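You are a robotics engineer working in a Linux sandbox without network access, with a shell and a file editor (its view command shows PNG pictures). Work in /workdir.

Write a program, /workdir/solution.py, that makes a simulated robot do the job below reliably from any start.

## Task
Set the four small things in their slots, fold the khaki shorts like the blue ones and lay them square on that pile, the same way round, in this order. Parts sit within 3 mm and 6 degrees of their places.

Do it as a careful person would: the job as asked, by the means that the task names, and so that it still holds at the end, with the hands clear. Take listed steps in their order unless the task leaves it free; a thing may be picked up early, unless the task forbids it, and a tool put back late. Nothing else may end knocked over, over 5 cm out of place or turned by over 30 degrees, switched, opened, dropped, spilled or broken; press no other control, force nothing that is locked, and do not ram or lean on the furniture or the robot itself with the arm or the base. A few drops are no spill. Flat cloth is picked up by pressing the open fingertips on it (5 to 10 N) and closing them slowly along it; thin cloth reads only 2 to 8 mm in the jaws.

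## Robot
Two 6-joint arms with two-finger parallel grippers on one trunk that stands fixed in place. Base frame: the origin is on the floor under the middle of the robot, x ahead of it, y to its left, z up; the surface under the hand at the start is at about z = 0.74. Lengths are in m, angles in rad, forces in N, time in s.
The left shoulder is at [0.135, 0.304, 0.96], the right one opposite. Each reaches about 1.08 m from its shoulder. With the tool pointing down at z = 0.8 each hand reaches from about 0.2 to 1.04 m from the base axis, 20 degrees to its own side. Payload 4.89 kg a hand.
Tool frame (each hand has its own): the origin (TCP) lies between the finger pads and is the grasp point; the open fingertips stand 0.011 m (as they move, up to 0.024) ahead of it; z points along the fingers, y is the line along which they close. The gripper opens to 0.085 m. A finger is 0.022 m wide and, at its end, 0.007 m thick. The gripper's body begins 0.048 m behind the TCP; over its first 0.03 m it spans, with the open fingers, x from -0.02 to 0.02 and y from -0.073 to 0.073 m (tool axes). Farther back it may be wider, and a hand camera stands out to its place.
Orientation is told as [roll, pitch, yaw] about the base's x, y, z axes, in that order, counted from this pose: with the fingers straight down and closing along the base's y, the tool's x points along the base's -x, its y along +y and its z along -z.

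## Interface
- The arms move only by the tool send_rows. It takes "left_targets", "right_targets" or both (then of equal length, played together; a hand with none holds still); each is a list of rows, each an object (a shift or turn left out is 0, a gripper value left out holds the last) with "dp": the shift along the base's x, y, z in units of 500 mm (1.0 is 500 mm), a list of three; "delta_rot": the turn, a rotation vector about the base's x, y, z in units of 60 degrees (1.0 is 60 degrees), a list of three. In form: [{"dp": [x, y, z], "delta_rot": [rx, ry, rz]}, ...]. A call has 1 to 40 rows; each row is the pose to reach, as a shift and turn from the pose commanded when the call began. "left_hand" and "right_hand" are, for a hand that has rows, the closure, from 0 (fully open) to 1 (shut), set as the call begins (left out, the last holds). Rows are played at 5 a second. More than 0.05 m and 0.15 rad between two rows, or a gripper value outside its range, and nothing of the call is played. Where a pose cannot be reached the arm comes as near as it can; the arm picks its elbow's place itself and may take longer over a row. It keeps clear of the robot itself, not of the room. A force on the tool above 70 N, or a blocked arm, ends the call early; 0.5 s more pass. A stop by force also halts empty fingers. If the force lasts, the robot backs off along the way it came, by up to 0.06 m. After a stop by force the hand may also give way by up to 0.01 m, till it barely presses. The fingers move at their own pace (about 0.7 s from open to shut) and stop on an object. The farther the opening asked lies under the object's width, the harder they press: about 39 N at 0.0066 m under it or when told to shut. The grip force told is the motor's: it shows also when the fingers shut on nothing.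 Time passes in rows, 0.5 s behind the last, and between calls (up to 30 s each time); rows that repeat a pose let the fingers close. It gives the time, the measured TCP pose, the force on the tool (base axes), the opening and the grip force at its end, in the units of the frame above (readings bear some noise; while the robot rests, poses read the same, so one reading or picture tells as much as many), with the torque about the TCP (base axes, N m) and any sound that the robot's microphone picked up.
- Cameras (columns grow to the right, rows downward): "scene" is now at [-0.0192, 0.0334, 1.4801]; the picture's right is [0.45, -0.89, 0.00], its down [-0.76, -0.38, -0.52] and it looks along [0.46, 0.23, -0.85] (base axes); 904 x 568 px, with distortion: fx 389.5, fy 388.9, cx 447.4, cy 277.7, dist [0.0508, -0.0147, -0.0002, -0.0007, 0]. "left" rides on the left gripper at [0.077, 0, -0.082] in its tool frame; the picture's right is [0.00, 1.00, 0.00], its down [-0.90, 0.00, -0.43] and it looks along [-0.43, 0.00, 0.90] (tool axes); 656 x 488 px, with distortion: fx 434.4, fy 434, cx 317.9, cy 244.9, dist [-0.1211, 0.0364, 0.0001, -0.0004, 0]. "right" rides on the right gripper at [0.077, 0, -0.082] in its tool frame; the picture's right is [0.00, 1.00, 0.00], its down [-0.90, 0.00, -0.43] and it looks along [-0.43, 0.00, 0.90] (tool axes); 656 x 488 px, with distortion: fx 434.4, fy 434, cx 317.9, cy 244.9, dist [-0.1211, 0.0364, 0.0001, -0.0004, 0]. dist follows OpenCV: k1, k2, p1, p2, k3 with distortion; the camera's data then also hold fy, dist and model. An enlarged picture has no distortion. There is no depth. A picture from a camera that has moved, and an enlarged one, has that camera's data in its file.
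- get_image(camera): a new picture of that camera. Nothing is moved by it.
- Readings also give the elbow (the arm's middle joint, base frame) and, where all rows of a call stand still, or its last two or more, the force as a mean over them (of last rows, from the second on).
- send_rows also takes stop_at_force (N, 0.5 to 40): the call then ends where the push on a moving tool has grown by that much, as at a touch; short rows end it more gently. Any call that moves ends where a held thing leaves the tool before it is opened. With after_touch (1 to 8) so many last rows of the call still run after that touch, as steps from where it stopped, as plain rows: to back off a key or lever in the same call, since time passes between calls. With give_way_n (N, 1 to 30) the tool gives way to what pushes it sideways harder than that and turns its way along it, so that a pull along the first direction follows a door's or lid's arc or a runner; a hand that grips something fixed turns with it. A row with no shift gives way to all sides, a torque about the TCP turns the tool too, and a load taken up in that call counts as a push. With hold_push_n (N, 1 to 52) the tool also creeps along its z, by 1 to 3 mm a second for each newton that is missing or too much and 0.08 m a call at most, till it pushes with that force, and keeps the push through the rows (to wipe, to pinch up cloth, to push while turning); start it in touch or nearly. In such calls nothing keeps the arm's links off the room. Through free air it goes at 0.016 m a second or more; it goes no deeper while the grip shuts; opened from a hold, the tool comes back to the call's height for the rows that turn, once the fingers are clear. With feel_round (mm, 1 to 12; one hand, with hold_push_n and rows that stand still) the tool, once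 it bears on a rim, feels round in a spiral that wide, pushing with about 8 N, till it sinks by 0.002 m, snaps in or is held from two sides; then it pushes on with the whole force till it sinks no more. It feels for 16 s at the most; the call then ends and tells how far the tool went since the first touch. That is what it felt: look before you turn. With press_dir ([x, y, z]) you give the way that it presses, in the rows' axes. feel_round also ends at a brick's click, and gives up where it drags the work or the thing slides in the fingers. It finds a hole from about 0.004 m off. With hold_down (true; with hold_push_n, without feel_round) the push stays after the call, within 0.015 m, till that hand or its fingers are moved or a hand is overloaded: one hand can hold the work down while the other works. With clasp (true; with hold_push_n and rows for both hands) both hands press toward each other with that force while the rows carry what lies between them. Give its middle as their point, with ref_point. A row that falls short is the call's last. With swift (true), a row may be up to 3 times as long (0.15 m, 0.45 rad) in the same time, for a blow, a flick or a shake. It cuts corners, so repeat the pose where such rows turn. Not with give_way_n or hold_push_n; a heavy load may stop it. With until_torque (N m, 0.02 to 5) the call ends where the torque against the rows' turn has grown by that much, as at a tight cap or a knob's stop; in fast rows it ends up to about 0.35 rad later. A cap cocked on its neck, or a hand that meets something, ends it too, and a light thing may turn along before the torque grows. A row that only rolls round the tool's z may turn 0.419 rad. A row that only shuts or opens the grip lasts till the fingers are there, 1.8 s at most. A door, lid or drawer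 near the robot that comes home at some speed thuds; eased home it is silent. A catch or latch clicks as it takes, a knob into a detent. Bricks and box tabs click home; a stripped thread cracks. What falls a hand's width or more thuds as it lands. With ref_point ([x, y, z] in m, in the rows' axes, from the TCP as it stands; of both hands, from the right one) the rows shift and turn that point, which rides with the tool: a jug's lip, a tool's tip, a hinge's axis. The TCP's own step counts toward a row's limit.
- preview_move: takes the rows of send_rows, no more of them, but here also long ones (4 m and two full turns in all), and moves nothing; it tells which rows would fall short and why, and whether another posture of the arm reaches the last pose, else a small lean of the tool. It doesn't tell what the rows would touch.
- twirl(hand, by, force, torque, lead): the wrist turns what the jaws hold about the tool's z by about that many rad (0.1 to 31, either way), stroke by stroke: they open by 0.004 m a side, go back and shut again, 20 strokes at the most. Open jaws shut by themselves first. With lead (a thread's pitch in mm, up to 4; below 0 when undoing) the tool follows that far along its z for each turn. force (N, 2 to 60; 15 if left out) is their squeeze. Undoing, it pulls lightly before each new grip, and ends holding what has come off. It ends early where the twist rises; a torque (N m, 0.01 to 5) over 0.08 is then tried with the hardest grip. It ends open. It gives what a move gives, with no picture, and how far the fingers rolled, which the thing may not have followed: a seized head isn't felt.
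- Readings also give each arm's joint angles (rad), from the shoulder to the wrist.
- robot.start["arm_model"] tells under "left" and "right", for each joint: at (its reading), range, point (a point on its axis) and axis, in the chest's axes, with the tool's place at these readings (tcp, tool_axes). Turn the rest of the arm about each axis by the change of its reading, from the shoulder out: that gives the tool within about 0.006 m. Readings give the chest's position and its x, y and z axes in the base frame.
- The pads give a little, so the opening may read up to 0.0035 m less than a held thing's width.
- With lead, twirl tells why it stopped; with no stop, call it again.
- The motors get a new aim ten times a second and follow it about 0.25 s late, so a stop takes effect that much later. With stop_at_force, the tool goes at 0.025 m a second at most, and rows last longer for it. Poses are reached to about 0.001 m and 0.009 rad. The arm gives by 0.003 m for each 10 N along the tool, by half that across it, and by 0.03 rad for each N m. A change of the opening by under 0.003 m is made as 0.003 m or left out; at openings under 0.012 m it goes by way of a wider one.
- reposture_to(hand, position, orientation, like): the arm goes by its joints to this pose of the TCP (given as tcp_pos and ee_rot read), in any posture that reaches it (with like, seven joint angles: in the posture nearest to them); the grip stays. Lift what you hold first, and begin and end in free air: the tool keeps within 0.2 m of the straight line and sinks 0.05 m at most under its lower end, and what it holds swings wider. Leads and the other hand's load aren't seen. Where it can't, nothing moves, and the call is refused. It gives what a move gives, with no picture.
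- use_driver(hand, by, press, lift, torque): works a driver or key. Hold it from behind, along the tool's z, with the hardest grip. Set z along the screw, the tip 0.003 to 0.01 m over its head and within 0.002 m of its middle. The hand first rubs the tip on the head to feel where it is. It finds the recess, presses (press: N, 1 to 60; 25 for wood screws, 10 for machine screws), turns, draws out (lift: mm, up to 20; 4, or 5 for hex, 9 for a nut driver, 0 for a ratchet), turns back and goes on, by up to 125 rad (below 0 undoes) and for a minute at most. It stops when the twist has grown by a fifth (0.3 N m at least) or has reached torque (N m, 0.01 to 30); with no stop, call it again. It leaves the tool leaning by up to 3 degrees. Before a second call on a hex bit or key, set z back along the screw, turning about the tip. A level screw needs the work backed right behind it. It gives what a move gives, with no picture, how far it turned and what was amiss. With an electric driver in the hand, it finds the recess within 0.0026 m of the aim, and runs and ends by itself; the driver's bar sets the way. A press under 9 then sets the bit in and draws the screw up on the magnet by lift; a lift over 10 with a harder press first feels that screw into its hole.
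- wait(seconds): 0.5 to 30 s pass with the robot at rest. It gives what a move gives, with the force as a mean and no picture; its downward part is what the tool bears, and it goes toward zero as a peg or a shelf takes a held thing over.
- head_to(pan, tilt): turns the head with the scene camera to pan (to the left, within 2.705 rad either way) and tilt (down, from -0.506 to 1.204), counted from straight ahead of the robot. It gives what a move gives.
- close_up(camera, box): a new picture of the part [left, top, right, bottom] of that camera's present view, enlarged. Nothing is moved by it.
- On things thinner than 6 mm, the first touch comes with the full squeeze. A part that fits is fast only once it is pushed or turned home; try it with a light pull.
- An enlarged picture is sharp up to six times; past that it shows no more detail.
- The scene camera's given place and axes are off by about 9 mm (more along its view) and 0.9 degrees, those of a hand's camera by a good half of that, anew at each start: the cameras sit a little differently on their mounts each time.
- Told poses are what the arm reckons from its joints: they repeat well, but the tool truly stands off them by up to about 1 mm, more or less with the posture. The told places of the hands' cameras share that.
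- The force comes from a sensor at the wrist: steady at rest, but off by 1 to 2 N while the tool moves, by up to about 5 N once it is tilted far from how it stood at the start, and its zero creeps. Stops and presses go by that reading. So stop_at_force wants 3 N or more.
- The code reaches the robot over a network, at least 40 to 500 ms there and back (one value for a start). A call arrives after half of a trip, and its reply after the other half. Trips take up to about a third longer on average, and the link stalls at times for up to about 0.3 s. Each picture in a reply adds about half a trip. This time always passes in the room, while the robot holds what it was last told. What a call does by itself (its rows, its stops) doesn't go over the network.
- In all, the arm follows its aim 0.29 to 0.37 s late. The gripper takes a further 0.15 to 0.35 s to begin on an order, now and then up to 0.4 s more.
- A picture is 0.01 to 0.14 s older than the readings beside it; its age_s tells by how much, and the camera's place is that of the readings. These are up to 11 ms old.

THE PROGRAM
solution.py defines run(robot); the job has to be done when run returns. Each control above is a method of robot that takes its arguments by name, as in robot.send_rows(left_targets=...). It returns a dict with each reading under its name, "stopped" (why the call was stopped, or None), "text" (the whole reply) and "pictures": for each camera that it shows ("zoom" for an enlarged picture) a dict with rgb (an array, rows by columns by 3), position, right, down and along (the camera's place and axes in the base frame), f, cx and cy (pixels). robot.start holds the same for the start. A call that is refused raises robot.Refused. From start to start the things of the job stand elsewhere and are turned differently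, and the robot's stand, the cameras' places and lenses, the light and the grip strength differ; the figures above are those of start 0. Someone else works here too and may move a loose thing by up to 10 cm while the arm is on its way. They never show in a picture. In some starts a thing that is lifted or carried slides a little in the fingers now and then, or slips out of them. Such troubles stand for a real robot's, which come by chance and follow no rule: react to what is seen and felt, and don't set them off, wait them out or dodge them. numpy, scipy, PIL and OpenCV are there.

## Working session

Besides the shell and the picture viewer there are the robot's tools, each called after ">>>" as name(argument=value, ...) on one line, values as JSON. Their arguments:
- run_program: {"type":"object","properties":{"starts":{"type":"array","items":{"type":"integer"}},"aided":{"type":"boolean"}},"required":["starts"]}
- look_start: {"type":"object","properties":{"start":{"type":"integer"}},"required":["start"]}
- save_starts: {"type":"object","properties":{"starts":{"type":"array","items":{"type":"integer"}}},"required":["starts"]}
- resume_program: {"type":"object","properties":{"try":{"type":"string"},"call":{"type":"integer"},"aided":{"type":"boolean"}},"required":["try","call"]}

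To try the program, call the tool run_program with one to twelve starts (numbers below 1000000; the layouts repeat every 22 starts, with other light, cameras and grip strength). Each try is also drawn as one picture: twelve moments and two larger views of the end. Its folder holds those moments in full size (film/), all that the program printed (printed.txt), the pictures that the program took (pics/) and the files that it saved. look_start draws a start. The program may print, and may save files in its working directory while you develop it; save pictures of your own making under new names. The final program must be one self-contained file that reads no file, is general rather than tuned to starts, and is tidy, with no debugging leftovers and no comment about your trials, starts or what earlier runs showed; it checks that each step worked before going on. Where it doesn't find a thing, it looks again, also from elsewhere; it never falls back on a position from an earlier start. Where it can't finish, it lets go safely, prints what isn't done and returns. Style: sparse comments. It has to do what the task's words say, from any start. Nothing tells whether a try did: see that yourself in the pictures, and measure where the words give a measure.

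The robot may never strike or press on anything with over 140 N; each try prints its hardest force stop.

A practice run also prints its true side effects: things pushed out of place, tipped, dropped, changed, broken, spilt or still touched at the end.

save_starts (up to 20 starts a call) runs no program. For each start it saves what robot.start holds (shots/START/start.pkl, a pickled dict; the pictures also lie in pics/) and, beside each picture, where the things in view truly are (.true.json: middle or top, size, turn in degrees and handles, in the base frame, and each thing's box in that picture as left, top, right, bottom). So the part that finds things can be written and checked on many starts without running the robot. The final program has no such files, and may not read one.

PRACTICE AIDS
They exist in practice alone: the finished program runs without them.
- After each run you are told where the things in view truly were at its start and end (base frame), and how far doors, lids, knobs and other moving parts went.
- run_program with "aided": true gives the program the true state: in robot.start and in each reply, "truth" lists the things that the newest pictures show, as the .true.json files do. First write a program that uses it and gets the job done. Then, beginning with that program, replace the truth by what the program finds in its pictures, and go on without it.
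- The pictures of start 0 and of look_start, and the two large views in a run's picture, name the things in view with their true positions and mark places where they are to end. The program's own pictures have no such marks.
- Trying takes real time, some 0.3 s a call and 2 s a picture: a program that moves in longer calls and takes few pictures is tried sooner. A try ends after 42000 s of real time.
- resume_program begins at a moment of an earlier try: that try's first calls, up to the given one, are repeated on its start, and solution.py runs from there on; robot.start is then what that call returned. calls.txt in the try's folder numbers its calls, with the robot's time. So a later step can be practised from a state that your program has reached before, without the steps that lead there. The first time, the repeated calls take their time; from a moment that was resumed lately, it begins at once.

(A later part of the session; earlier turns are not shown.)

```bash
mkdir -p /workdir/dev; cd /workdir; cat > dev/lib.py <<'EOF'
import time
import numpy as np
import cv2
from scipy.spatial.transform import Rotation as Rot

R0 = np.diag([-1.0, 1.0, -1.0])
HANDS = ("left", "right")


def ori(yaw=0.0, pitch=0.0, roll=0.0):
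    return Rot.from_euler("xyz", [roll, pitch, yaw]).as_matrix() @ R0


class Bot:
    def __init__(self, robot):
        self.r = robot
        self.s = dict(robot.start)
        self.pos, self.rot = {}, {}
        for h in HANDS:
            self.sync(h)

    def sync(self, h):
        self.pos[h] = self.tcp(h)
        self.rot[h] = self.axes(h)

    def tcp(self, h):
        return np.array(self.s[h + "_tcp_pos"], float)

    def axes(self, h):
        return Rot.from_euler("xyz", self.s[h + "_ee_rot"]).as_matrix() @ R0

    def force(self, h):
        return np.array(self.s[h + "_force"], float)

    def width(self, h):
        return self.s[h + "_width"]

    def note(self, rep):
        self.s.update(rep)
        return rep

    def rows(self, h, poses):
        out = []
        for p, R in poses:
            out.append({"dp": ((np.asarray(p) - self.pos[h]) / 0.5).tolist(),
                        "delta_rot": (Rot.from_matrix(R @ self.rot[h].T).as_rotvec() / (np.pi / 3)).tolist()})
        return out

    def play(self, paths, grip=None, **kw):
        n = len(next(iter(paths.values())))
        i = 0
        while i < n:
            j = min(n, i + 40)
            for h, P in paths.items():
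                for k in range(i, j):
                    if np.linalg.norm(Rot.from_matrix(P[k][1] @ self.rot[h].T).as_rotvec()) > 2.9:
                        j = k
                        break
            args = {h + "_targets": self.rows(h, P[i:j]) for h, P in paths.items()}
            if grip and i == 0:
                args.update({h + "_hand": float(g) for h, g in grip.items()})
            rep = self.note(self.r.send_rows(**args, **kw))
            for h, P in paths.items():
                self.pos[h], self.rot[h] = np.array(P[j - 1][0], float), P[j - 1][1]
                if rep["stopped"] or np.linalg.norm(self.pos[h] - self.tcp(h)) > 0.006:
                    self.sync(h)
            if rep["stopped"]:
                break
            i = j
        return rep

    def move(self, goals, step=0.045, turn=0.14, grip=None, hold=0, **kw):
        n = 1
        G = {}
        for h, g in goals.items():
            p = self.pos[h] if g[0] is None else np.array(g[0], float)
            R = self.rot[h] if g[1] is None else g[1]
            rv = Rot.from_matrix(R @ self.rot[h].T).as_rotvec()
            n = max(n, int(np.ceil(np.linalg.norm(p - self.pos[h]) / step)), int(np.ceil(np.linalg.norm(rv) / turn)))
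            G[h] = (p, rv)
        paths = {}
        for h, (p, rv) in G.items():
            paths[h] = [(self.pos[h] + (p - self.pos[h]) * k / n, Rot.from_rotvec(rv * k / n).as_matrix() @ self.rot[h]) for k in range(1, n + 1)]
            paths[h] += [paths[h][-1]] * hold
        return self.play(paths, grip, **kw)

    def go(self, h, p=None, R=None, grip=None, **kw):
        return self.move({h: (p, R)}, grip=None if grip is None else {h: grip}, **kw)

    def pic(self, cam):
        rep = self.note(self.r.get_image(camera=cam))
        return rep["pictures"][cam]
EOF
cat > solution.py <<'EOF'
import sys, os, time
sys.path.insert(0, "/workdir/dev")
from lib import *
import pickle

def run(robot):
    print(os.getcwd(), os.listdir("."))
    b = Bot(robot)
    print(robot.start.get("truth"))
    t = time.time()
    rep = b.go("left", [0.5, 0.884, 1.1], ori(0, 0.44))
    print(time.time() - t, rep["text"], list(rep.keys()), list(rep["pictures"].keys()))
    t = time.time()
    p = b.pic("left")
    print(time.time() - t, b.s["text"], b.s.get("truth"))
    b.go("left", [0.5, 0.504, 1.05], ori(0, 0.44))
    b.pic("left")
    b.go("right", [0.45, 0.03, 1.0], ori(0, 0.44))
    b.pic("right")
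    print(b.s.get("truth"))
EOF
```

```text
(no output)
```

>>> run_program(starts=[0], aided=true)

```text
start 0: the program ran to its end; ended at 9 s after 6 calls; force stops 0; side effects: none; picture: runs/004_start0/film.png
truly, at the start (base frame, m): sorting magnet middle [0.279, -0.094, 0.757], turned -13.0 degrees; yellow chalk middle [0.361, 0.138, 0.761], turned 65.0 degrees; insulating tape middle [0.283, -0.015, 0.761], turned -90.0 degrees; rubbing stone middle [0.353, -0.047, 0.762], turned 94.0 degrees; khaki work shorts middle [0.359, 0.504, 0.775], its own corners (two of the hem, then the upper outer ends) [[0.407, 0.49, 0.741], [0.4, 0.611, 0.741], [0.291, 0.62, 0.744], [0.267, 0.472, 0.743]], the middle of its top edge [0.338, 0.576, 0.741], 17% lying open; slotted caddy middle [0.473, 0.03, 0.759], turned -90.0 degrees; small board middle [0.395, 0.03, 0.746], turned -90.0 degrees
truly, at the end (base frame, m): sorting magnet middle [0.279, -0.094, 0.757], turned -13.0 degrees; yellow chalk middle [0.361, 0.138, 0.761], turned 65.0 degrees; insulating tape middle [0.283, -0.015, 0.761], turned -90.0 degrees; rubbing stone middle [0.353, -0.047, 0.762], turned 94.0 degrees; khaki work shorts middle [0.359, 0.504, 0.775], its own corners (two of the hem, then the upper outer ends) [[0.407, 0.49, 0.741], [0.4, 0.611, 0.741], [0.291, 0.62, 0.744], [0.267, 0.472, 0.743]], the middle of its top edge [0.338, 0.576, 0.741], 17% lying open; slotted caddy middle [0.473, 0.03, 0.759], turned -90.0 degrees; small board middle [0.395, 0.03, 0.746], turned -90.0 degrees
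ize': [0.06, 0.018, 0.018], 'yaw': 65.0, 'tilt': 0, 'foot_top_z': [0.752, 0.77]}, {'name': 'insulating tape', 'centre': [0.283, -0.015, 0.761], 'size': [0.056, 0.056, 0.019], 'yaw': -90.0, 'tilt': 0, 'foot_top_z': [0.752, 0.771]}, {'name': 'rubbing stone', 'centre': [0.353, -0.047, 0.762], 'size': [0.07, 0.025, 0.02], 'yaw': 94.0, 'tilt': 0, 'foot_top_z': [0.752, 0.772]}, {'name': 'khaki work shorts', 'centre': [0.359, 0.504, 0.775], 'corners': [[0.236, 0.557, 0.75], [0.314, 0.397, 0.75], [0.483, 0.53, 0.758], [0.405, 0.635, 0.752]], 'top_z': 0.868, 'own_corners': [[0.407, 0.49, 0.741], [0.4, 0.611, 0.741], [0.291, 0.62, 0.744], [0.267, 0.472, 0.743]], 'lies_open': 0.17, 'neck': [0.338, 0.576, 0.741]}, {'name': 'slotted caddy', 'centre': [0.473, 0.03, 0.759], 'size': [0.19, 0.124, 0.015], 'yaw': -90.0, 'tilt': 0, 'foot_top_z': [0.752, 0.767]}, {'name': 'small board', 'centre': [0.395, 0.03, 0.746], 'size': [0.22, 0.29, 0.012], 'yaw': -90.0, 'tilt': 0, 'foot_top_z': [0.74, 0.752]}, {'name': 'folded work shorts', 'centre': [0.44, 0.884, 0.764], 'size': [0.317, 0.278, 0.016], 'yaw': -86.0, 'tilt': 0, 'foot_top_z': [0.756, 0.772]}, {'name': 'folded work shorts', 'centre': [0.433, 0.884, 0.748], 'size': [0.317, 0.278, 0.016], 'yaw': -89.0, 'tilt': 0, 'foot_top_z': [0.737, 0.758]}]
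[{'name': 'sorting magnet', 'centre': [0.279, -0.094, 0.757], 'size': [0.04, 0.033, 0.02], 'yaw': -13.0, 'tilt': 33, 'foot_top_z': [0.74, 0.775]}, {'name': 'yellow chalk', 'centre': [0.361, 0.138, 0.761], 'size': [0.06, 0.018, 0.018], 'yaw': 65.0, 'tilt': 0, 'foot_top_z': [0.752, 0.77]}, {'name': 'insulating tape', 'centre': [0.283, -0.015, 0.761], 'size': [0.056, 0.056, 0.019], 'yaw': -90.0, 'tilt': 0, 'foot_top_z': [0.752, 0.771]}, {'name': 'rubbing stone', 'centre': [0.353, -0.047, 0.762], 'size': [0.07, 0.025, 0.02], 'yaw': 94.0, 'tilt': 0, 'foot_top_z': [0.752, 0.772]}, {'name': 'khaki work shorts', 'centre': [0.359, 0.504, 0.775], 'corners': [[0.236, 0.557, 0.75], [0.314, 0.397, 0.75], [0.483, 0.53, 0.758], [0.405, 0.635, 0.752]], 'top_z': 0.868, 'own_corners': [[0.407, 0.49, 0.741], [0.4, 0.611, 0.741], [0.291, 0.62, 0.744], [0.267, 0.472, 0.743]], 'lies_open': 0.17, 'neck': [0.338, 0.576, 0.741]}, {'name': 'slotted caddy', 'centre': [0.473, 0.03, 0.759], 'size': [0.19, 0.124, 0.015], 'yaw': -90.0, 'tilt': 0, 'foot_top_z': [0.752, 0.767]}, {'name': 'small board', 'centre': [0.395, 0.03, 0.746], 'size': [0.22, 0.29, 0.012], 'yaw': -90.0, 'tilt': 0, 'foot_top_z': [0.74, 0.752]}]
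```

```bash
cd /workdir; ls -R runs/004_start0; cat runs/004_start0/calls.txt; cut -c1-900 runs/004_start0/printed.txt | head -60
```

```text
runs/004_start0:
calls.txt
film
film.png
pics
printed.txt
solution.py

runs/004_start0/film:
00_0s.png
01_0s.png
02_0s.png
03_6s.png
04_6s.png
05_6s.png
06_6s.png
07_6s.png
08_6s.png
09_9s.png
10_9s.png
11_9s.png

runs/004_start0/pics:
000_left.json
000_left.png
000_right.json
000_right.png
000_scene.json
000_scene.png
002_left.json
002_left.png
005_left.json
005_left.png
007_right.json
007_right.png
1 2.4 s send_rows
2 2.7 s get_image
3 6.4 s send_rows
4 6.7 s get_image
5 8.5 s send_rows
6 8.7 s get_image
/workdir/runs/004_start0 ['.link', 'solution.py', 'printed.txt', 'pics']
[{'name': 'sorting magnet', 'centre': [0.279, -0.094, 0.757], 'size': [0.04, 0.033, 0.02], 'yaw': -13.0, 'tilt': 33, 'foot_top_z': [0.74, 0.775]}, {'name': 'yellow chalk', 'centre': [0.361, 0.138, 0.761], 'size': [0.06, 0.018, 0.018], 'yaw': 65.0, 'tilt': 0, 'foot_top_z': [0.752, 0.77]}, {'name': 'insulating tape', 'centre': [0.283, -0.015, 0.761], 'size': [0.056, 0.056, 0.019], 'yaw': -90.0, 'tilt': 0, 'foot_top_z': [0.752, 0.771]}, {'name': 'rubbing stone', 'centre': [0.353, -0.047, 0.762], 'size': [0.07, 0.025, 0.02], 'yaw': 94.0, 'tilt': 0, 'foot_top_z': [0.752, 0.772]}, {'name': 'khaki work shorts', 'centre': [0.359, 0.504, 0.775], 'corners': [[0.236, 0.557, 0.75], [0.314, 0.397, 0.75], [0.483, 0.53, 0.758], [0.405, 0.635, 0.752]], 'top_z': 0.868, 'own_corners': [[0.407, 0.49, 0.741], [0.4, 0.611, 0.741], [0.291, 0.62, 0.744], [0.267, 0.472, 0.743]], 'lies_open': 0.17, 'neck': [0.33
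5.832270622253418 clock: 2.4
left_tcp_pos: [0.4995, 0.8837, 1.1009]
left_ee_rot: [-0.002, 0.438, 0.0]
left_force: [0.1, -0.8, -0.9]
left_torque: [0.09, 0.06, -0.04]
left_width: 0.0852
left_gripper_force: 0.1
left_joint angles: [-0.897, 0.527, 0.0, 0.99, 1.23, 1.908, -0.846]
left_elbow: [0.1989, 0.5829, 1.327]
right_tcp_pos: [0.5607, -0.006, 1.0064]
right_ee_rot: [0.0, -0.002, 0.0]
right_force: [-0.1, -0.5, 0.3]
right_torque: [0.07, -0.02, 0.0]
right_width: 0.0852
right_gripper_force: 0.1
right_joint angles: [0.483, 0.38, 0.0, 1.464, 1.847, 1.571, 0.483]
right_elbow: [0.197, -0.3402, 1.355]
left joints allow a turn about the tool's z of: [2.094, -3.84]
chest position: [-0.0, -0.0001, 0.9599]
chest axes: [[1.0, 0.0, 0.0001], [0.0, 1.0, 0.0003], [-0.0001, -0.0003, 1.0]]
head pan, tilt: [0.463, 1.025] ['stopped', 'text', 'clock', 'left_tcp_pos', 'left_ee_rot', 'left_force', 'left_torque', 'left_width', 'left_gripper_force', 'left_joint angles', 'left_elbow', 'right_tcp_pos', 'right_ee_rot', 'right_force', 'right_torque', 'right_width', 'right_gripper_force', 'right_joint angles', 'right_elbow', "left joints allow a turn about the tool's z of", 'chest position', 'chest axes', 'head pan, tilt', 'truth', 'pictures'] []
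1.6873772144317627 taken [{'name': 'sorting magnet', 'centre': [0.279, -0.094, 0.757], 'size': [0.04, 0.033, 0.02], 'yaw': -13.0, 'tilt': 33, 'foot_top_z': [0.74, 0.775]}, {'name': 'yellow chalk', 'centre': [0.361, 0.138, 0.761], 'size': [0.06, 0.018, 0.018], 'yaw': 65.0, 'tilt': 0, 'foot_top_z': [0.752, 0.77]}, {'name': 'insulating tape', 'centre': [0.283, -0.015, 0.761], 'size': [0.056, 0.056, 0.019], 'yaw': -90.0, 'tilt': 0, 'foot_top_z': [0.752, 0.771]}, {'name': 'rubbing stone', 'centre': [0.353, -0.047, 0.762], 'size': [0.07, 0.025, 0.02], 'yaw': 94.0, 'tilt': 0, 'foot_top_z': [0.752, 0.772]}, {'name': 'khaki work shorts', 'centre': [0.359, 0.504, 0.775], 'corners': [[0.236, 0.557, 0.75], [0.314, 0.397, 0.75], [0.483, 0.53, 0.758], [0.405, 0.635, 0.752]], 'top_z': 0.868, 'own_corners': [[0.407, 0.49, 0.741], [0.4, 0.611, 0.741], [0.291, 0.62, 0.744], [0.267, 0.472, 0.743]], 'lies_o
[{'name': 'sorting magnet', 'centre': [0.279, -0.094, 0.757], 'size': [0.04, 0.033, 0.02], 'yaw': -13.0, 'tilt': 33, 'foot_top_z': [0.74, 0.775]}, {'name': 'yellow chalk', 'centre': [0.361, 0.138, 0.761], 'size': [0.06, 0.018, 0.018], 'yaw': 65.0, 'tilt': 0, 'foot_top_z': [0.752, 0.77]}, {'name': 'insulating tape', 'centre': [0.283, -0.015, 0.761], 'size': [0.056, 0.056, 0.019], 'yaw': -90.0, 'tilt': 0, 'foot_top_z': [0.752, 0.771]}, {'name': 'rubbing stone', 'centre': [0.353, -0.047, 0.762], 'size': [0.07, 0.025, 0.02], 'yaw': 94.0, 'tilt': 0, 'foot_top_z': [0.752, 0.772]}, {'name': 'khaki work shorts', 'centre': [0.359, 0.504, 0.775], 'corners': [[0.236, 0.557, 0.75], [0.314, 0.397, 0.75], [0.483, 0.53, 0.758], [0.405, 0.635, 0.752]], 'top_z': 0.868, 'own_corners': [[0.407, 0.49, 0.741], [0.4, 0.611, 0.741], [0.291, 0.62, 0.744], [0.267, 0.472, 0.743]], 'lies_open': 0.17, 'neck': [0.33
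```

View /workdir/runs/004_start0/film.png

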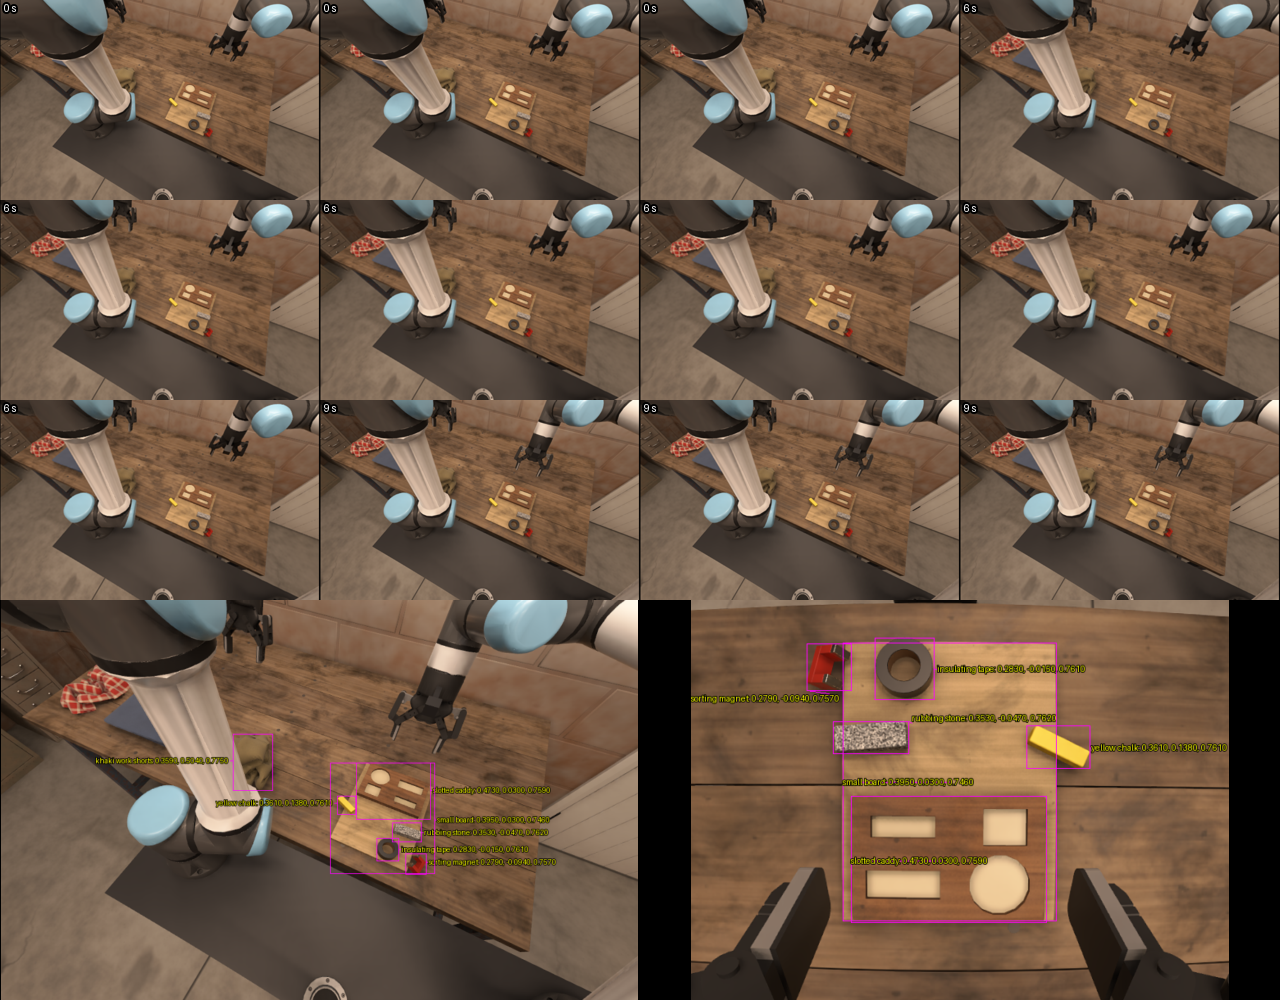

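View /workdir/runs/004_start0/pics/002_left.png

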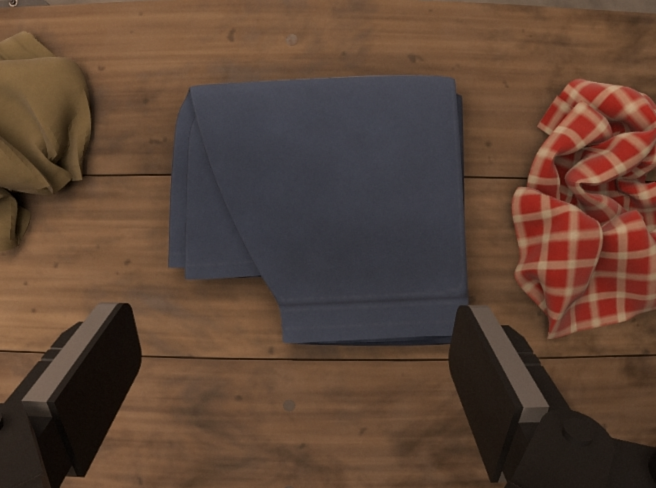

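View /workdir/runs/004_start0/pics/005_left.png

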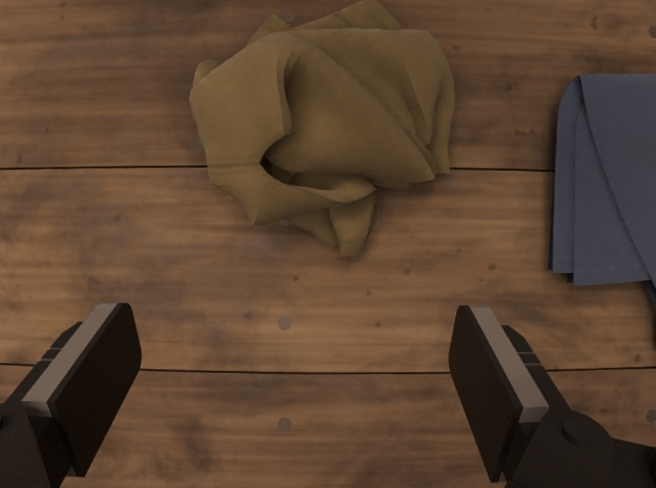

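View /workdir/runs/004_start0/pics/007_right.png

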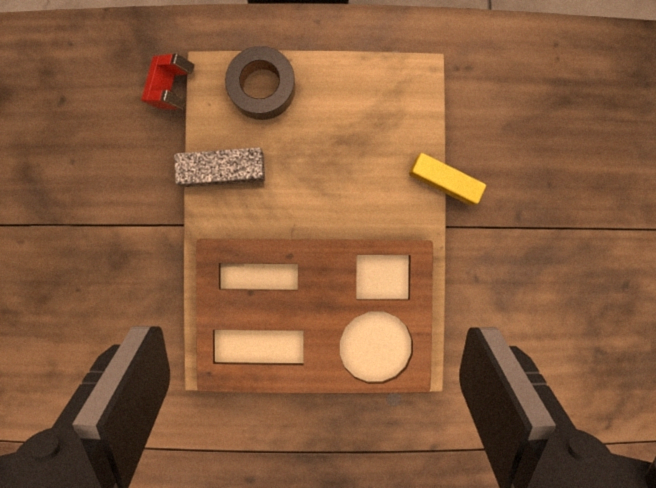

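```bash
cd /workdir; cat >> dev/lib.py <<'EOF'


def cloth_truth(b):
    for t in b.s.get("truth") or []:
        if t["name"].startswith("khaki"):
            return t


_t0 = time.time()


def log(b, *a):
    s = b.s
    print(f"[{s['clock']:.1f}|{time.time() - _t0:.0f}]", *a, "| L", s["left_tcp_pos"], s["left_force"], s["left_width"], "R", s["right_tcp_pos"], s["right_force"], s["right_width"], s["stopped"] or "", flush=True)


def logc(b):
    t = cloth_truth(b)
    if t:
        print("   cloth", {k: t[k] for k in t if k in ("centre", "own_corners", "neck", "lies_open", "top_z")}, flush=True)
EOF
cat > solution.py <<'EOF'
import sys, os, time
sys.path.insert(0, "/workdir/dev")
from lib import *

def run(robot):
    b = Bot(robot)
    b.move({"left": ([0.37, 0.48, 0.92], ori(0)), "right": ([0.45, -0.3, 1.1], ori(0))}); log(b, "above")
    b.go("left", [0.37, 0.48, 0.80]); log(b, "down")
    b.pic("left")
    b.go("left", grip=1, hold=6); log(b, "shut")
    b.pic("left")
    b.go("left", [0.55, 0.35, 1.35], step=0.04); log(b, "up")
    b.note(robot.head_to(pan=0.4, tilt=0.5)); log(b, "head")
    b.pic("scene"); logc(b); log(b, "pic")
    b.note(robot.wait(seconds=2)); log(b, "wait")
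    b.go("left", [0.6, 0.1, 1.4], ori(-1.2), step=0.04); log(b, "up")
    b.pic("scene"); logc(b); log(b, "pic")
EOF
```

```text
(no output)
```

>>> run_program(starts=[0], aided=true)

```text
start 0: the program ran to its end; ended at 21 s after 11 calls; force stops 0; side effects: shorts is still touched; picture: runs/005_start0/film.png
truly, at the start (base frame, m): sorting magnet middle [0.279, -0.094, 0.757], turned -13.0 degrees; yellow chalk middle [0.361, 0.138, 0.761], turned 65.0 degrees; insulating tape middle [0.283, -0.015, 0.761], turned -90.0 degrees; rubbing stone middle [0.353, -0.047, 0.762], turned 94.0 degrees; khaki work shorts middle [0.359, 0.504, 0.775], its own corners (two of the hem, then the upper outer ends) [[0.407, 0.49, 0.741], [0.4, 0.611, 0.741], [0.291, 0.62, 0.744], [0.267, 0.472, 0.743]], the middle of its top edge [0.338, 0.576, 0.741], 17% lying open; slotted caddy middle [0.473, 0.03, 0.759], turned -90.0 degrees; small board middle [0.395, 0.03, 0.746], turned -90.0 degrees
truly, at the end (base frame, m): yellow chalk middle [0.361, 0.138, 0.761], turned 65.0 degrees; rubbing stone middle [0.353, -0.047, 0.762], turned 94.0 degrees; khaki work shorts middle [0.585, 0.175, 1.294], its own corners (two of the hem, then the upper outer ends) [[0.562, 0.13, 1.104], [0.638, 0.227, 1.181], [0.584, 0.236, 1.207], [0.519, 0.207, 1.191]], the middle of its top edge [0.598, 0.212, 1.245], 11% lying open
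[2.6|6] above | L [0.37, 0.4801, 0.9203] [0.5, 0.0, 0.9] 0.0852 R [0.4497, -0.3004, 1.0999] [-0.1, 0.1, 0.0] 0.0852 
[4.0|28] down | L [0.3698, 0.4798, 0.8005] [0.1, -0.7, 2.7] 0.0852 R [0.4498, -0.3003, 1.0999] [-0.2, -0.4, 0.3] 0.0852 
[8.7|191] shut | L [0.3697, 0.4802, 0.8025] [-0.7, -0.2, 6.9] 0.0173 R [0.4498, -0.3002, 1.0999] [-0.1, -0.4, 0.3] 0.0852 
[13.0|334] up | L [0.5498, 0.3501, 1.3507] [-0.2, 0.1, -3.0] 0.0161 R [0.4499, -0.3, 1.0999] [-0.5, -0.3, 0.4] 0.0852 
[14.6|387] head | L [0.5499, 0.3501, 1.3503] [-0.4, 0.1, -2.5] 0.0161 R [0.45, -0.3001, 1.0999] [0.0, 0.0, -0.1] 0.0852 
   cloth {'centre': [0.537, 0.357, 1.26], 'top_z': 1.388, 'own_corners': [[0.554, 0.306, 1.073], [0.527, 0.432, 1.146], [0.487, 0.39, 1.174], [0.466, 0.326, 1.161]], 'lies_open': 0.11, 'neck': [0.515, 0.388, 1.212]}
[14.6|400] pic | L [0.5499, 0.3501, 1.3503] [-0.4, 0.1, -2.5] 0.0161 R [0.45, -0.3001, 1.0999] [0.0, 0.0, -0.1] 0.0852 
[17.8|487] wait | L [0.5499, 0.3501, 1.3502] [-0.4, 0.2, -2.8] 0.0161 R [0.45, -0.3001, 1.0999] [-0.2, -0.3, 0.3] 0.0852 
[20.3|564] up | L [0.587, 0.1627, 1.3865] [-0.2, 0.2, -2.3] 0.0151 R [0.4501, -0.3001, 1.0998] [-0.1, -0.1, 0.3] 0.0852 
   cloth {'centre': [0.584, 0.175, 1.294], 'top_z': 1.425, 'own_corners': [[0.553, 0.131, 1.104], [0.637, 0.226, 1.181], [0.582, 0.234, 1.207], [0.516, 0.205, 1.192]], 'lies_open': 0.11, 'neck': [0.596, 0.211, 1.244]}
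[20.3|575] pic | L [0.587, 0.1627, 1.3865] [-0.2, 0.2, -2.3] 0.0151 R [0.4501, -0.3001, 1.0998] [-0.1, -0.1, 0.3] 0.0852
```

```bash
cd /workdir; cat runs/005_start0/calls.txt; ls runs/005_start0/pics; cat > dev/mont.py <<'EOF'
import sys, cv2, numpy as np, os
def mont(files, out, cols=2, w=800):
    ims = []
    for f in files:
        im = cv2.imread(f) if isinstance(f, str) else f
        im = cv2.resize(im, (w, int(im.shape[0] * w / im.shape[1])), interpolation=cv2.INTER_AREA)
        if isinstance(f, str):
            cv2.putText(im, "/".join(f.split("/")[-3::2])[:-4], (5, 18), 0, 0.55, (0, 255, 0), 1, cv2.LINE_AA)
        ims.append(im)
    rows = []
    for i in range(0, len(ims), cols):
        r = ims[i:i + cols]
        H = max(x.shape[0] for x in r)
        r = [np.pad(x, ((0, H - x.shape[0]), (0, 0), (0, 0))) for x in r]
        r += [np.zeros_like(r[0])] * (cols - len(r))
        rows.append(np.hstack(r))
    cv2.imwrite(out, np.vstack(rows))
if __name__ == "__main__":
    mont(sys.argv[3:], "/workdir/pics/m.png", int(sys.argv[1]), int(sys.argv[2]))
EOF
python3 dev/mont.py 2 750 $(ls runs/005_start0/pics/*.png | tail -4)
```

```text
1 2.6 s send_rows
2 4.0 s send_rows
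3 4.3 s get_image
4 8.7 s send_rows
5 9.0 s get_image
6 13.0 s send_rows
7 14.6 s head_to
8 14.9 s get_image
9 17.8 s wait
10 20.3 s send_rows
11 20.5 s get_image
000_left.json
000_left.png
000_right.json
000_right.png
000_scene.json
000_scene.png
003_left.json
003_left.png
006_left.json
006_left.png
010_scene.json
010_scene.png
014_scene.json
014_scene.png
```

View /workdir/pics/m.png

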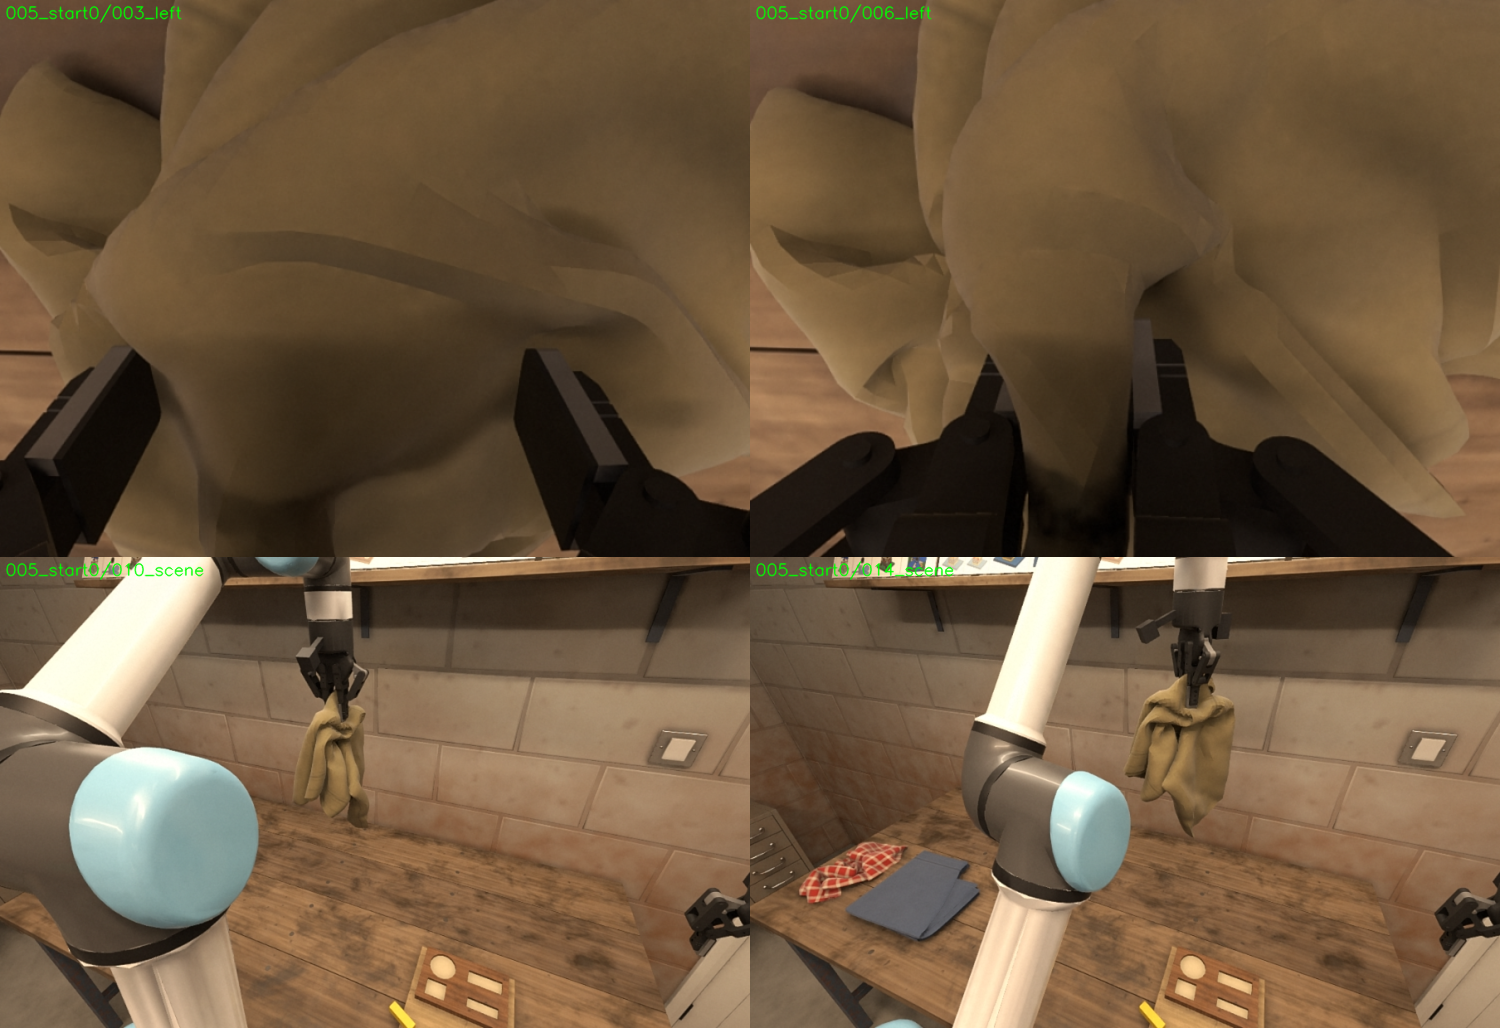

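```bash
cd /workdir; cat > solution.py <<'EOF'
import sys, os, time, json
sys.path.insert(0, "/workdir/dev")
from lib import *

def run(robot):
    t0 = time.time()
    b = Bot(robot)
    T = {t["name"]: t for t in robot.start["truth"]}
    bx, by, _ = T["small board"]["centre"]
    far = bx > 0.6
    b.move({"left": ([min(bx + 0.05, 0.78), by + 0.78, 1.15], ori(0, 0.1 if far else 0.44)),
            "right": ([min(bx + 0.03, 0.76), by, 1.02], ori(0, 0.15 if far else 0.44))})
    b.pic("left"); b.pic("right")
    out = {"truth": b.s["truth"], "t0": t0, "t1": time.time()}
    json.dump(out, open("out.json", "w"))
    print(round(t0) % 10000, round(time.time()) % 10000, [(t["centre"], t["yaw"]) for t in b.s["truth"] if t["name"].startswith("folded")], bx, by)
EOF
```

```text
(no output)
```

>>> run_program(starts=[4,5,9,12,14,17], aided=true)

```text
start 4: the program crashed; ended at 0 s after 0 calls; force stops 0; side effects: none; picture: runs/006_start4/film.png
truly, at the start (base frame, m): sorting magnet middle [0.652, 0.243, 0.758], turned -126.0 degrees; yellow chalk middle [0.624, 0.159, 0.749], turned 99.0 degrees; insulating tape middle [0.683, 0.085, 0.761], turned -90.0 degrees; rubbing stone middle [0.753, 0.25, 0.759], turned 154.0 degrees; khaki work shorts middle [0.789, -0.128, 0.775], its own corners (two of the hem, then the upper outer ends) [[0.78, -0.177, 0.741], [0.901, -0.158, 0.741], [0.899, -0.049, 0.744], [0.749, -0.039, 0.743]], the middle of its top edge [0.859, -0.1, 0.741], 18% lying open
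truly, at the end (base frame, m): sorting magnet middle [0.652, 0.243, 0.758], turned -126.0 degrees; yellow chalk middle [0.624, 0.159, 0.749], turned 99.0 degrees; insulating tape middle [0.683, 0.085, 0.761], turned -90.0 degrees; rubbing stone middle [0.753, 0.25, 0.759], turned 154.0 degrees; khaki work shorts middle [0.789, -0.128, 0.775], its own corners (two of the hem, then the upper outer ends) [[0.78, -0.177, 0.741], [0.901, -0.158, 0.741], [0.899, -0.049, 0.744], [0.749, -0.039, 0.743]], the middle of its top edge [0.859, -0.1, 0.741], 18% lying open
Traceback (most recent call last):
  File "solution.py", line 9, in run
    bx, by, _ = T["small board"]["centre"]
                ~^^^^^^^^^^^^^^^
KeyError: 'small board'

start 5: the program ran to its end; ended at 4 s after 3 calls; force stops 0; side effects: none; picture: runs/006_start5/film.png
truly, at the start (base frame, m): sorting magnet middle [0.626, -0.039, 0.757], turned 54.0 degrees; yellow chalk middle [0.726, 0.145, 0.761], turned -99.0 degrees; insulating tape middle [0.633, 0.035, 0.761], turned -90.0 degrees; rubbing stone middle [0.611, 0.13, 0.762], turned -24.0 degrees; khaki work shorts middle [0.709, 0.554, 0.775], its own corners (two of the hem, then the upper outer ends) [[0.757, 0.54, 0.741], [0.749, 0.661, 0.741], [0.641, 0.671, 0.744], [0.617, 0.522, 0.743]], the middle of its top edge [0.687, 0.626, 0.741], 17% lying open; small board middle [0.745, 0.08, 0.746], turned -90.0 degrees; slotted caddy middle [0.823, 0.08, 0.759], turned -90.0 degrees
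truly, at the end (base frame, m): sorting magnet middle [0.626, -0.039, 0.757], turned 54.0 degrees; yellow chalk middle [0.726, 0.145, 0.761], turned -99.0 degrees; insulating tape middle [0.633, 0.035, 0.761], turned -90.0 degrees; rubbing stone middle [0.611, 0.13, 0.762], turned -24.0 degrees; khaki work shorts middle [0.709, 0.554, 0.775], its own corners (two of the hem, then the upper outer ends) [[0.757, 0.54, 0.741], [0.749, 0.661, 0.741], [0.641, 0.671, 0.744], [0.617, 0.522, 0.743]], the middle of its top edge [0.687, 0.626, 0.741], 17% lying open; small board middle [0.745, 0.08, 0.746], turned -90.0 degrees; slotted caddy middle [0.823, 0.08, 0.759], turned -90.0 degrees; folded work shorts middle [0.838, 0.965, 0.764], turned -91.0 degrees; folded work shorts middle [0.829, 0.965, 0.748], turned -94.0 degrees
13 20 [([0.838, 0.965, 0.764], -91.0), ([0.829, 0.965, 0.748], -94.0)] 0.745 0.08

start 9: the program ran to its end; ended at 5 s after 3 calls; force stops 0; side effects: none; picture: runs/006_start9/film.png
truly, at the start (base frame, m): sorting magnet middle [0.368, 0.03, 0.762], turned 116.0 degrees; yellow chalk middle [0.366, 0.207, 0.761], turned 127.0 degrees; insulating tape middle [0.243, 0.035, 0.759], turned 103.0 degrees; rubbing stone middle [0.268, 0.216, 0.762], turned -131.0 degrees; khaki work shorts middle [0.322, -0.149, 0.775], its own corners (two of the hem, then the upper outer ends) [[0.31, -0.198, 0.741], [0.431, -0.188, 0.741], [0.438, -0.079, 0.744], [0.289, -0.058, 0.743]], the middle of its top edge [0.394, -0.127, 0.741], 18% lying open; slotted caddy middle [0.473, 0.13, 0.759], turned -90.0 degrees; small board middle [0.395, 0.13, 0.746], turned -90.0 degrees
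truly, at the end (base frame, m): sorting magnet middle [0.368, 0.03, 0.762], turned 116.0 degrees; yellow chalk middle [0.366, 0.207, 0.761], turned 127.0 degrees; insulating tape middle [0.243, 0.035, 0.759], turned 103.0 degrees; rubbing stone middle [0.268, 0.216, 0.762], turned -131.0 degrees; khaki work shorts middle [0.322, -0.149, 0.775], its own corners (two of the hem, then the upper outer ends) [[0.31, -0.198, 0.741], [0.431, -0.188, 0.741], [0.438, -0.079, 0.744], [0.289, -0.058, 0.743]], the middle of its top edge [0.394, -0.127, 0.741], 18% lying open; slotted caddy middle [0.473, 0.13, 0.759], turned -90.0 degrees; small board middle [0.395, 0.13, 0.746], turned -90.0 degrees; folded work shorts middle [0.408, 0.981, 0.764], turned -90.0 degrees; folded work shorts middle [0.399, 0.979, 0.748], turned -92.0 degrees
13 23 [([0.408, 0.981, 0.764], -90.0), ([0.399, 0.979, 0.748], -92.0)] 0.395 0.13

start 12: the program ran to its end; ended at 6 s after 3 calls; force stops 0; side effects: none; picture: runs/006_start12/film.png
truly, at the start (base frame, m): sorting magnet middle [0.796, -0.01, 0.762], turned -12.0 degrees; yellow chalk middle [0.826, 0.063, 0.761], turned 72.0 degrees; insulating tape middle [0.712, 0.004, 0.761], turned -136.0 degrees; rubbing stone middle [0.705, 0.133, 0.762], turned 133.0 degrees; khaki work shorts middle [0.782, -0.186, 0.775], its own corners (two of the hem, then the upper outer ends) [[0.768, -0.234, 0.741], [0.89, -0.225, 0.741], [0.898, -0.117, 0.744], [0.749, -0.094, 0.743]], the middle of its top edge [0.853, -0.164, 0.741], 17% lying open; small board middle [0.845, 0.08, 0.746], turned -90.0 degrees
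truly, at the end (base frame, m): sorting magnet middle [0.796, -0.01, 0.762], turned -12.0 degrees; yellow chalk middle [0.826, 0.063, 0.761], turned 72.0 degrees; insulating tape middle [0.712, 0.004, 0.761], turned -136.0 degrees; rubbing stone middle [0.705, 0.133, 0.762], turned 133.0 degrees; khaki work shorts middle [0.782, -0.186, 0.775], its own corners (two of the hem, then the upper outer ends) [[0.768, -0.234, 0.741], [0.89, -0.225, 0.741], [0.898, -0.117, 0.744], [0.749, -0.094, 0.743]], the middle of its top edge [0.853, -0.164, 0.741], 17% lying open; small board middle [0.845, 0.08, 0.746], turned -90.0 degrees; slotted caddy middle [0.923, 0.08, 0.759], turned -90.0 degrees
13 25 [] 0.845 0.08

start 14: the program ran to its end; ended at 3 s after 3 calls; force stops 0; side effects: none; picture: runs/006_start14/film.png
truly, at the start (base frame, m): sorting magnet middle [0.447, 0.353, 0.757], turned -14.0 degrees; yellow chalk middle [0.393, 0.252, 0.761], turned 15.0 degrees; insulating tape middle [0.444, 0.134, 0.761], turned -164.0 degrees; rubbing stone middle [0.361, 0.353, 0.759], turned -137.0 degrees; khaki work shorts middle [0.459, 0.704, 0.775], its own corners (two of the hem, then the upper outer ends) [[0.507, 0.69, 0.741], [0.5, 0.811, 0.741], [0.391, 0.82, 0.744], [0.367, 0.672, 0.743]], the middle of its top edge [0.438, 0.776, 0.741], 17% lying open; slotted caddy middle [0.573, 0.23, 0.759], turned -90.0 degrees; small board middle [0.495, 0.23, 0.746], turned -90.0 degrees
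truly, at the end (base frame, m): sorting magnet middle [0.447, 0.353, 0.757], turned -14.0 degrees; yellow chalk middle [0.393, 0.252, 0.761], turned 15.0 degrees; insulating tape middle [0.444, 0.134, 0.761], turned -164.0 degrees; rubbing stone middle [0.361, 0.353, 0.759], turned -137.0 degrees; khaki work shorts middle [0.459, 0.704, 0.775], its own corners (two of the hem, then the upper outer ends) [[0.507, 0.69, 0.741], [0.5, 0.811, 0.741], [0.391, 0.82, 0.744], [0.367, 0.672, 0.743]], the middle of its top edge [0.438, 0.776, 0.741], 17% lying open; slotted caddy middle [0.573, 0.23, 0.759], turned -90.0 degrees; small board middle [0.495, 0.23, 0.746], turned -90.0 degrees; folded work shorts middle [0.52, 1.113, 0.764], turned -93.0 degrees; folded work shorts middle [0.511, 1.116, 0.748], turned -96.0 degrees
13 19 [([0.52, 1.113, 0.764], -93.0), ([0.511, 1.116, 0.748], -96.0)] 0.495 0.23

start 17: the program ran to its end; ended at 5 s after 3 calls; force stops 0; side effects: none; picture: runs/006_start17/film.png
truly, at the start (base frame, m): sorting magnet middle [0.392, -0.061, 0.756], turned -3.0 degrees; yellow chalk middle [0.461, 0.172, 0.761], turned -94.0 degrees; insulating tape middle [0.444, 0.079, 0.761], turned 126.0 degrees; rubbing stone middle [0.352, 0.164, 0.762], turned -18.0 degrees; khaki work shorts middle [0.461, 0.596, 0.775], its own corners (two of the hem, then the upper outer ends) [[0.413, 0.61, 0.741], [0.42, 0.489, 0.741], [0.529, 0.48, 0.744], [0.553, 0.628, 0.743]], the middle of its top edge [0.482, 0.524, 0.741], 17% lying open; slotted caddy middle [0.573, 0.08, 0.759], turned -90.0 degrees; small board middle [0.495, 0.08, 0.746], turned -90.0 degrees
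truly, at the end (base frame, m): sorting magnet middle [0.392, -0.061, 0.756], turned -3.0 degrees; yellow chalk middle [0.461, 0.172, 0.761], turned -94.0 degrees; insulating tape middle [0.444, 0.079, 0.761], turned 126.0 degrees; rubbing stone middle [0.352, 0.164, 0.762], turned -18.0 degrees; khaki work shorts middle [0.461, 0.596, 0.775], its own corners (two of the hem, then the upper outer ends) [[0.413, 0.61, 0.741], [0.42, 0.489, 0.741], [0.529, 0.48, 0.744], [0.553, 0.628, 0.743]], the middle of its top edge [0.482, 0.524, 0.741], 17% lying open; slotted caddy middle [0.573, 0.08, 0.759], turned -90.0 degrees; small board middle [0.495, 0.08, 0.746], turned -90.0 degrees; folded work shorts middle [0.572, 0.93, 0.764], turned -88.0 degrees; folded work shorts middle [0.564, 0.928, 0.748], turned -91.0 degrees
12 20 [([0.572, 0.93, 0.764], -88.0), ([0.564, 0.928, 0.748], -91.0)] 0.495 0.08
```

>>> run_program(starts=[15,21], aided=true)

```text
start 15: the program ran to its end; ended at 5 s after 3 calls; force stops 0; side effects: none; picture: runs/007_start15/film.png
truly, at the start (base frame, m): sorting magnet middle [0.755, 0.127, 0.762], turned -84.0 degrees; yellow chalk middle [0.809, 0.13, 0.761], turned -98.0 degrees; insulating tape middle [0.709, 0.031, 0.761], turned -36.0 degrees; rubbing stone middle [0.667, 0.145, 0.752], turned -85.0 degrees; khaki work shorts middle [0.798, -0.177, 0.775], its own corners (two of the hem, then the upper outer ends) [[0.783, -0.225, 0.741], [0.905, -0.221, 0.741], [0.917, -0.113, 0.744], [0.77, -0.084, 0.743]], the middle of its top edge [0.871, -0.158, 0.741], 17% lying open; small board middle [0.845, 0.08, 0.746], turned -90.0 degrees
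truly, at the end (base frame, m): sorting magnet middle [0.755, 0.127, 0.762], turned -84.0 degrees; yellow chalk middle [0.809, 0.13, 0.761], turned -98.0 degrees; insulating tape middle [0.709, 0.031, 0.761], turned -36.0 degrees; rubbing stone middle [0.667, 0.145, 0.752], turned -85.0 degrees; khaki work shorts middle [0.798, -0.177, 0.775], its own corners (two of the hem, then the upper outer ends) [[0.783, -0.225, 0.741], [0.905, -0.221, 0.741], [0.917, -0.113, 0.744], [0.77, -0.084, 0.743]], the middle of its top edge [0.871, -0.158, 0.741], 17% lying open; small board middle [0.845, 0.08, 0.746], turned -90.0 degrees; slotted caddy middle [0.923, 0.08, 0.759], turned -90.0 degrees; folded work shorts middle [0.942, 0.934, 0.764], turned -107.0 degrees
79 90 [([0.942, 0.934, 0.764], -107.0)] 0.845 0.08

start 21: the program ran to its end; ended at 4 s after 3 calls; force stops 0; side effects: none; picture: runs/007_start21/film.png
truly, at the start (base frame, m): sorting magnet middle [0.42, 0.18, 0.762], turned -127.0 degrees; yellow chalk middle [0.407, 0.301, 0.758], turned -43.0 degrees; insulating tape middle [0.368, 0.102, 0.761], turned -10.0 degrees; rubbing stone middle [0.324, 0.303, 0.758], turned -157.0 degrees; khaki work shorts middle [0.396, -0.078, 0.775], its own corners (two of the hem, then the upper outer ends) [[0.385, -0.127, 0.741], [0.506, -0.114, 0.741], [0.51, -0.005, 0.744], [0.361, 0.013, 0.743]], the middle of its top edge [0.468, -0.053, 0.741], 18% lying open; slotted caddy middle [0.523, 0.18, 0.759], turned -90.0 degrees; small board middle [0.445, 0.18, 0.746], turned -90.0 degrees
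truly, at the end (base frame, m): sorting magnet middle [0.42, 0.18, 0.762], turned -127.0 degrees; yellow chalk middle [0.407, 0.301, 0.758], turned -43.0 degrees; insulating tape middle [0.368, 0.102, 0.761], turned -10.0 degrees; rubbing stone middle [0.324, 0.303, 0.758], turned -157.0 degrees; khaki work shorts middle [0.396, -0.078, 0.775], its own corners (two of the hem, then the upper outer ends) [[0.385, -0.127, 0.741], [0.506, -0.114, 0.741], [0.51, -0.005, 0.744], [0.361, 0.013, 0.743]], the middle of its top edge [0.468, -0.053, 0.741], 18% lying open; slotted caddy middle [0.523, 0.18, 0.759], turned -90.0 degrees; small board middle [0.445, 0.18, 0.746], turned -90.0 degrees; folded work shorts middle [0.519, 1.026, 0.764], turned -82.0 degrees; folded work shorts middle [0.512, 1.029, 0.748], turned -85.0 degrees
79 88 [([0.519, 1.026, 0.764], -82.0), ([0.512, 1.029, 0.748], -85.0)] 0.445 0.18
```

```bash
cd /workdir; python3 dev/mont.py 3 520 runs/006_start{5,9,12,14,17}/pics/002_left.png runs/007_start{15,21}/pics/002_left.png runs/006_start12/pics/003_right.png  runs/007_start15/pics/003_right.png 2>&1 | tail -1; ls runs/006_start5/pics
```

```text
AttributeError: 'NoneType' object has no attribute 'shape'
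000_left.json
000_left.png
000_right.json
000_right.png
000_scene.json
000_scene.png
002_left.json
002_left.png
003_right.json
003_right.png
```

```bash
cd /workdir; python3 dev/mont.py 3 520 runs/006_start{5,9,12,14,17}/pics/00[1-9]_left.png runs/007_start{15,21}/pics/00[1-9]_left.png runs/006_start12/pics/00[1-9]_right.png  runs/007_start15/pics/00[1-9]_right.png
```

```text
(no output)
```

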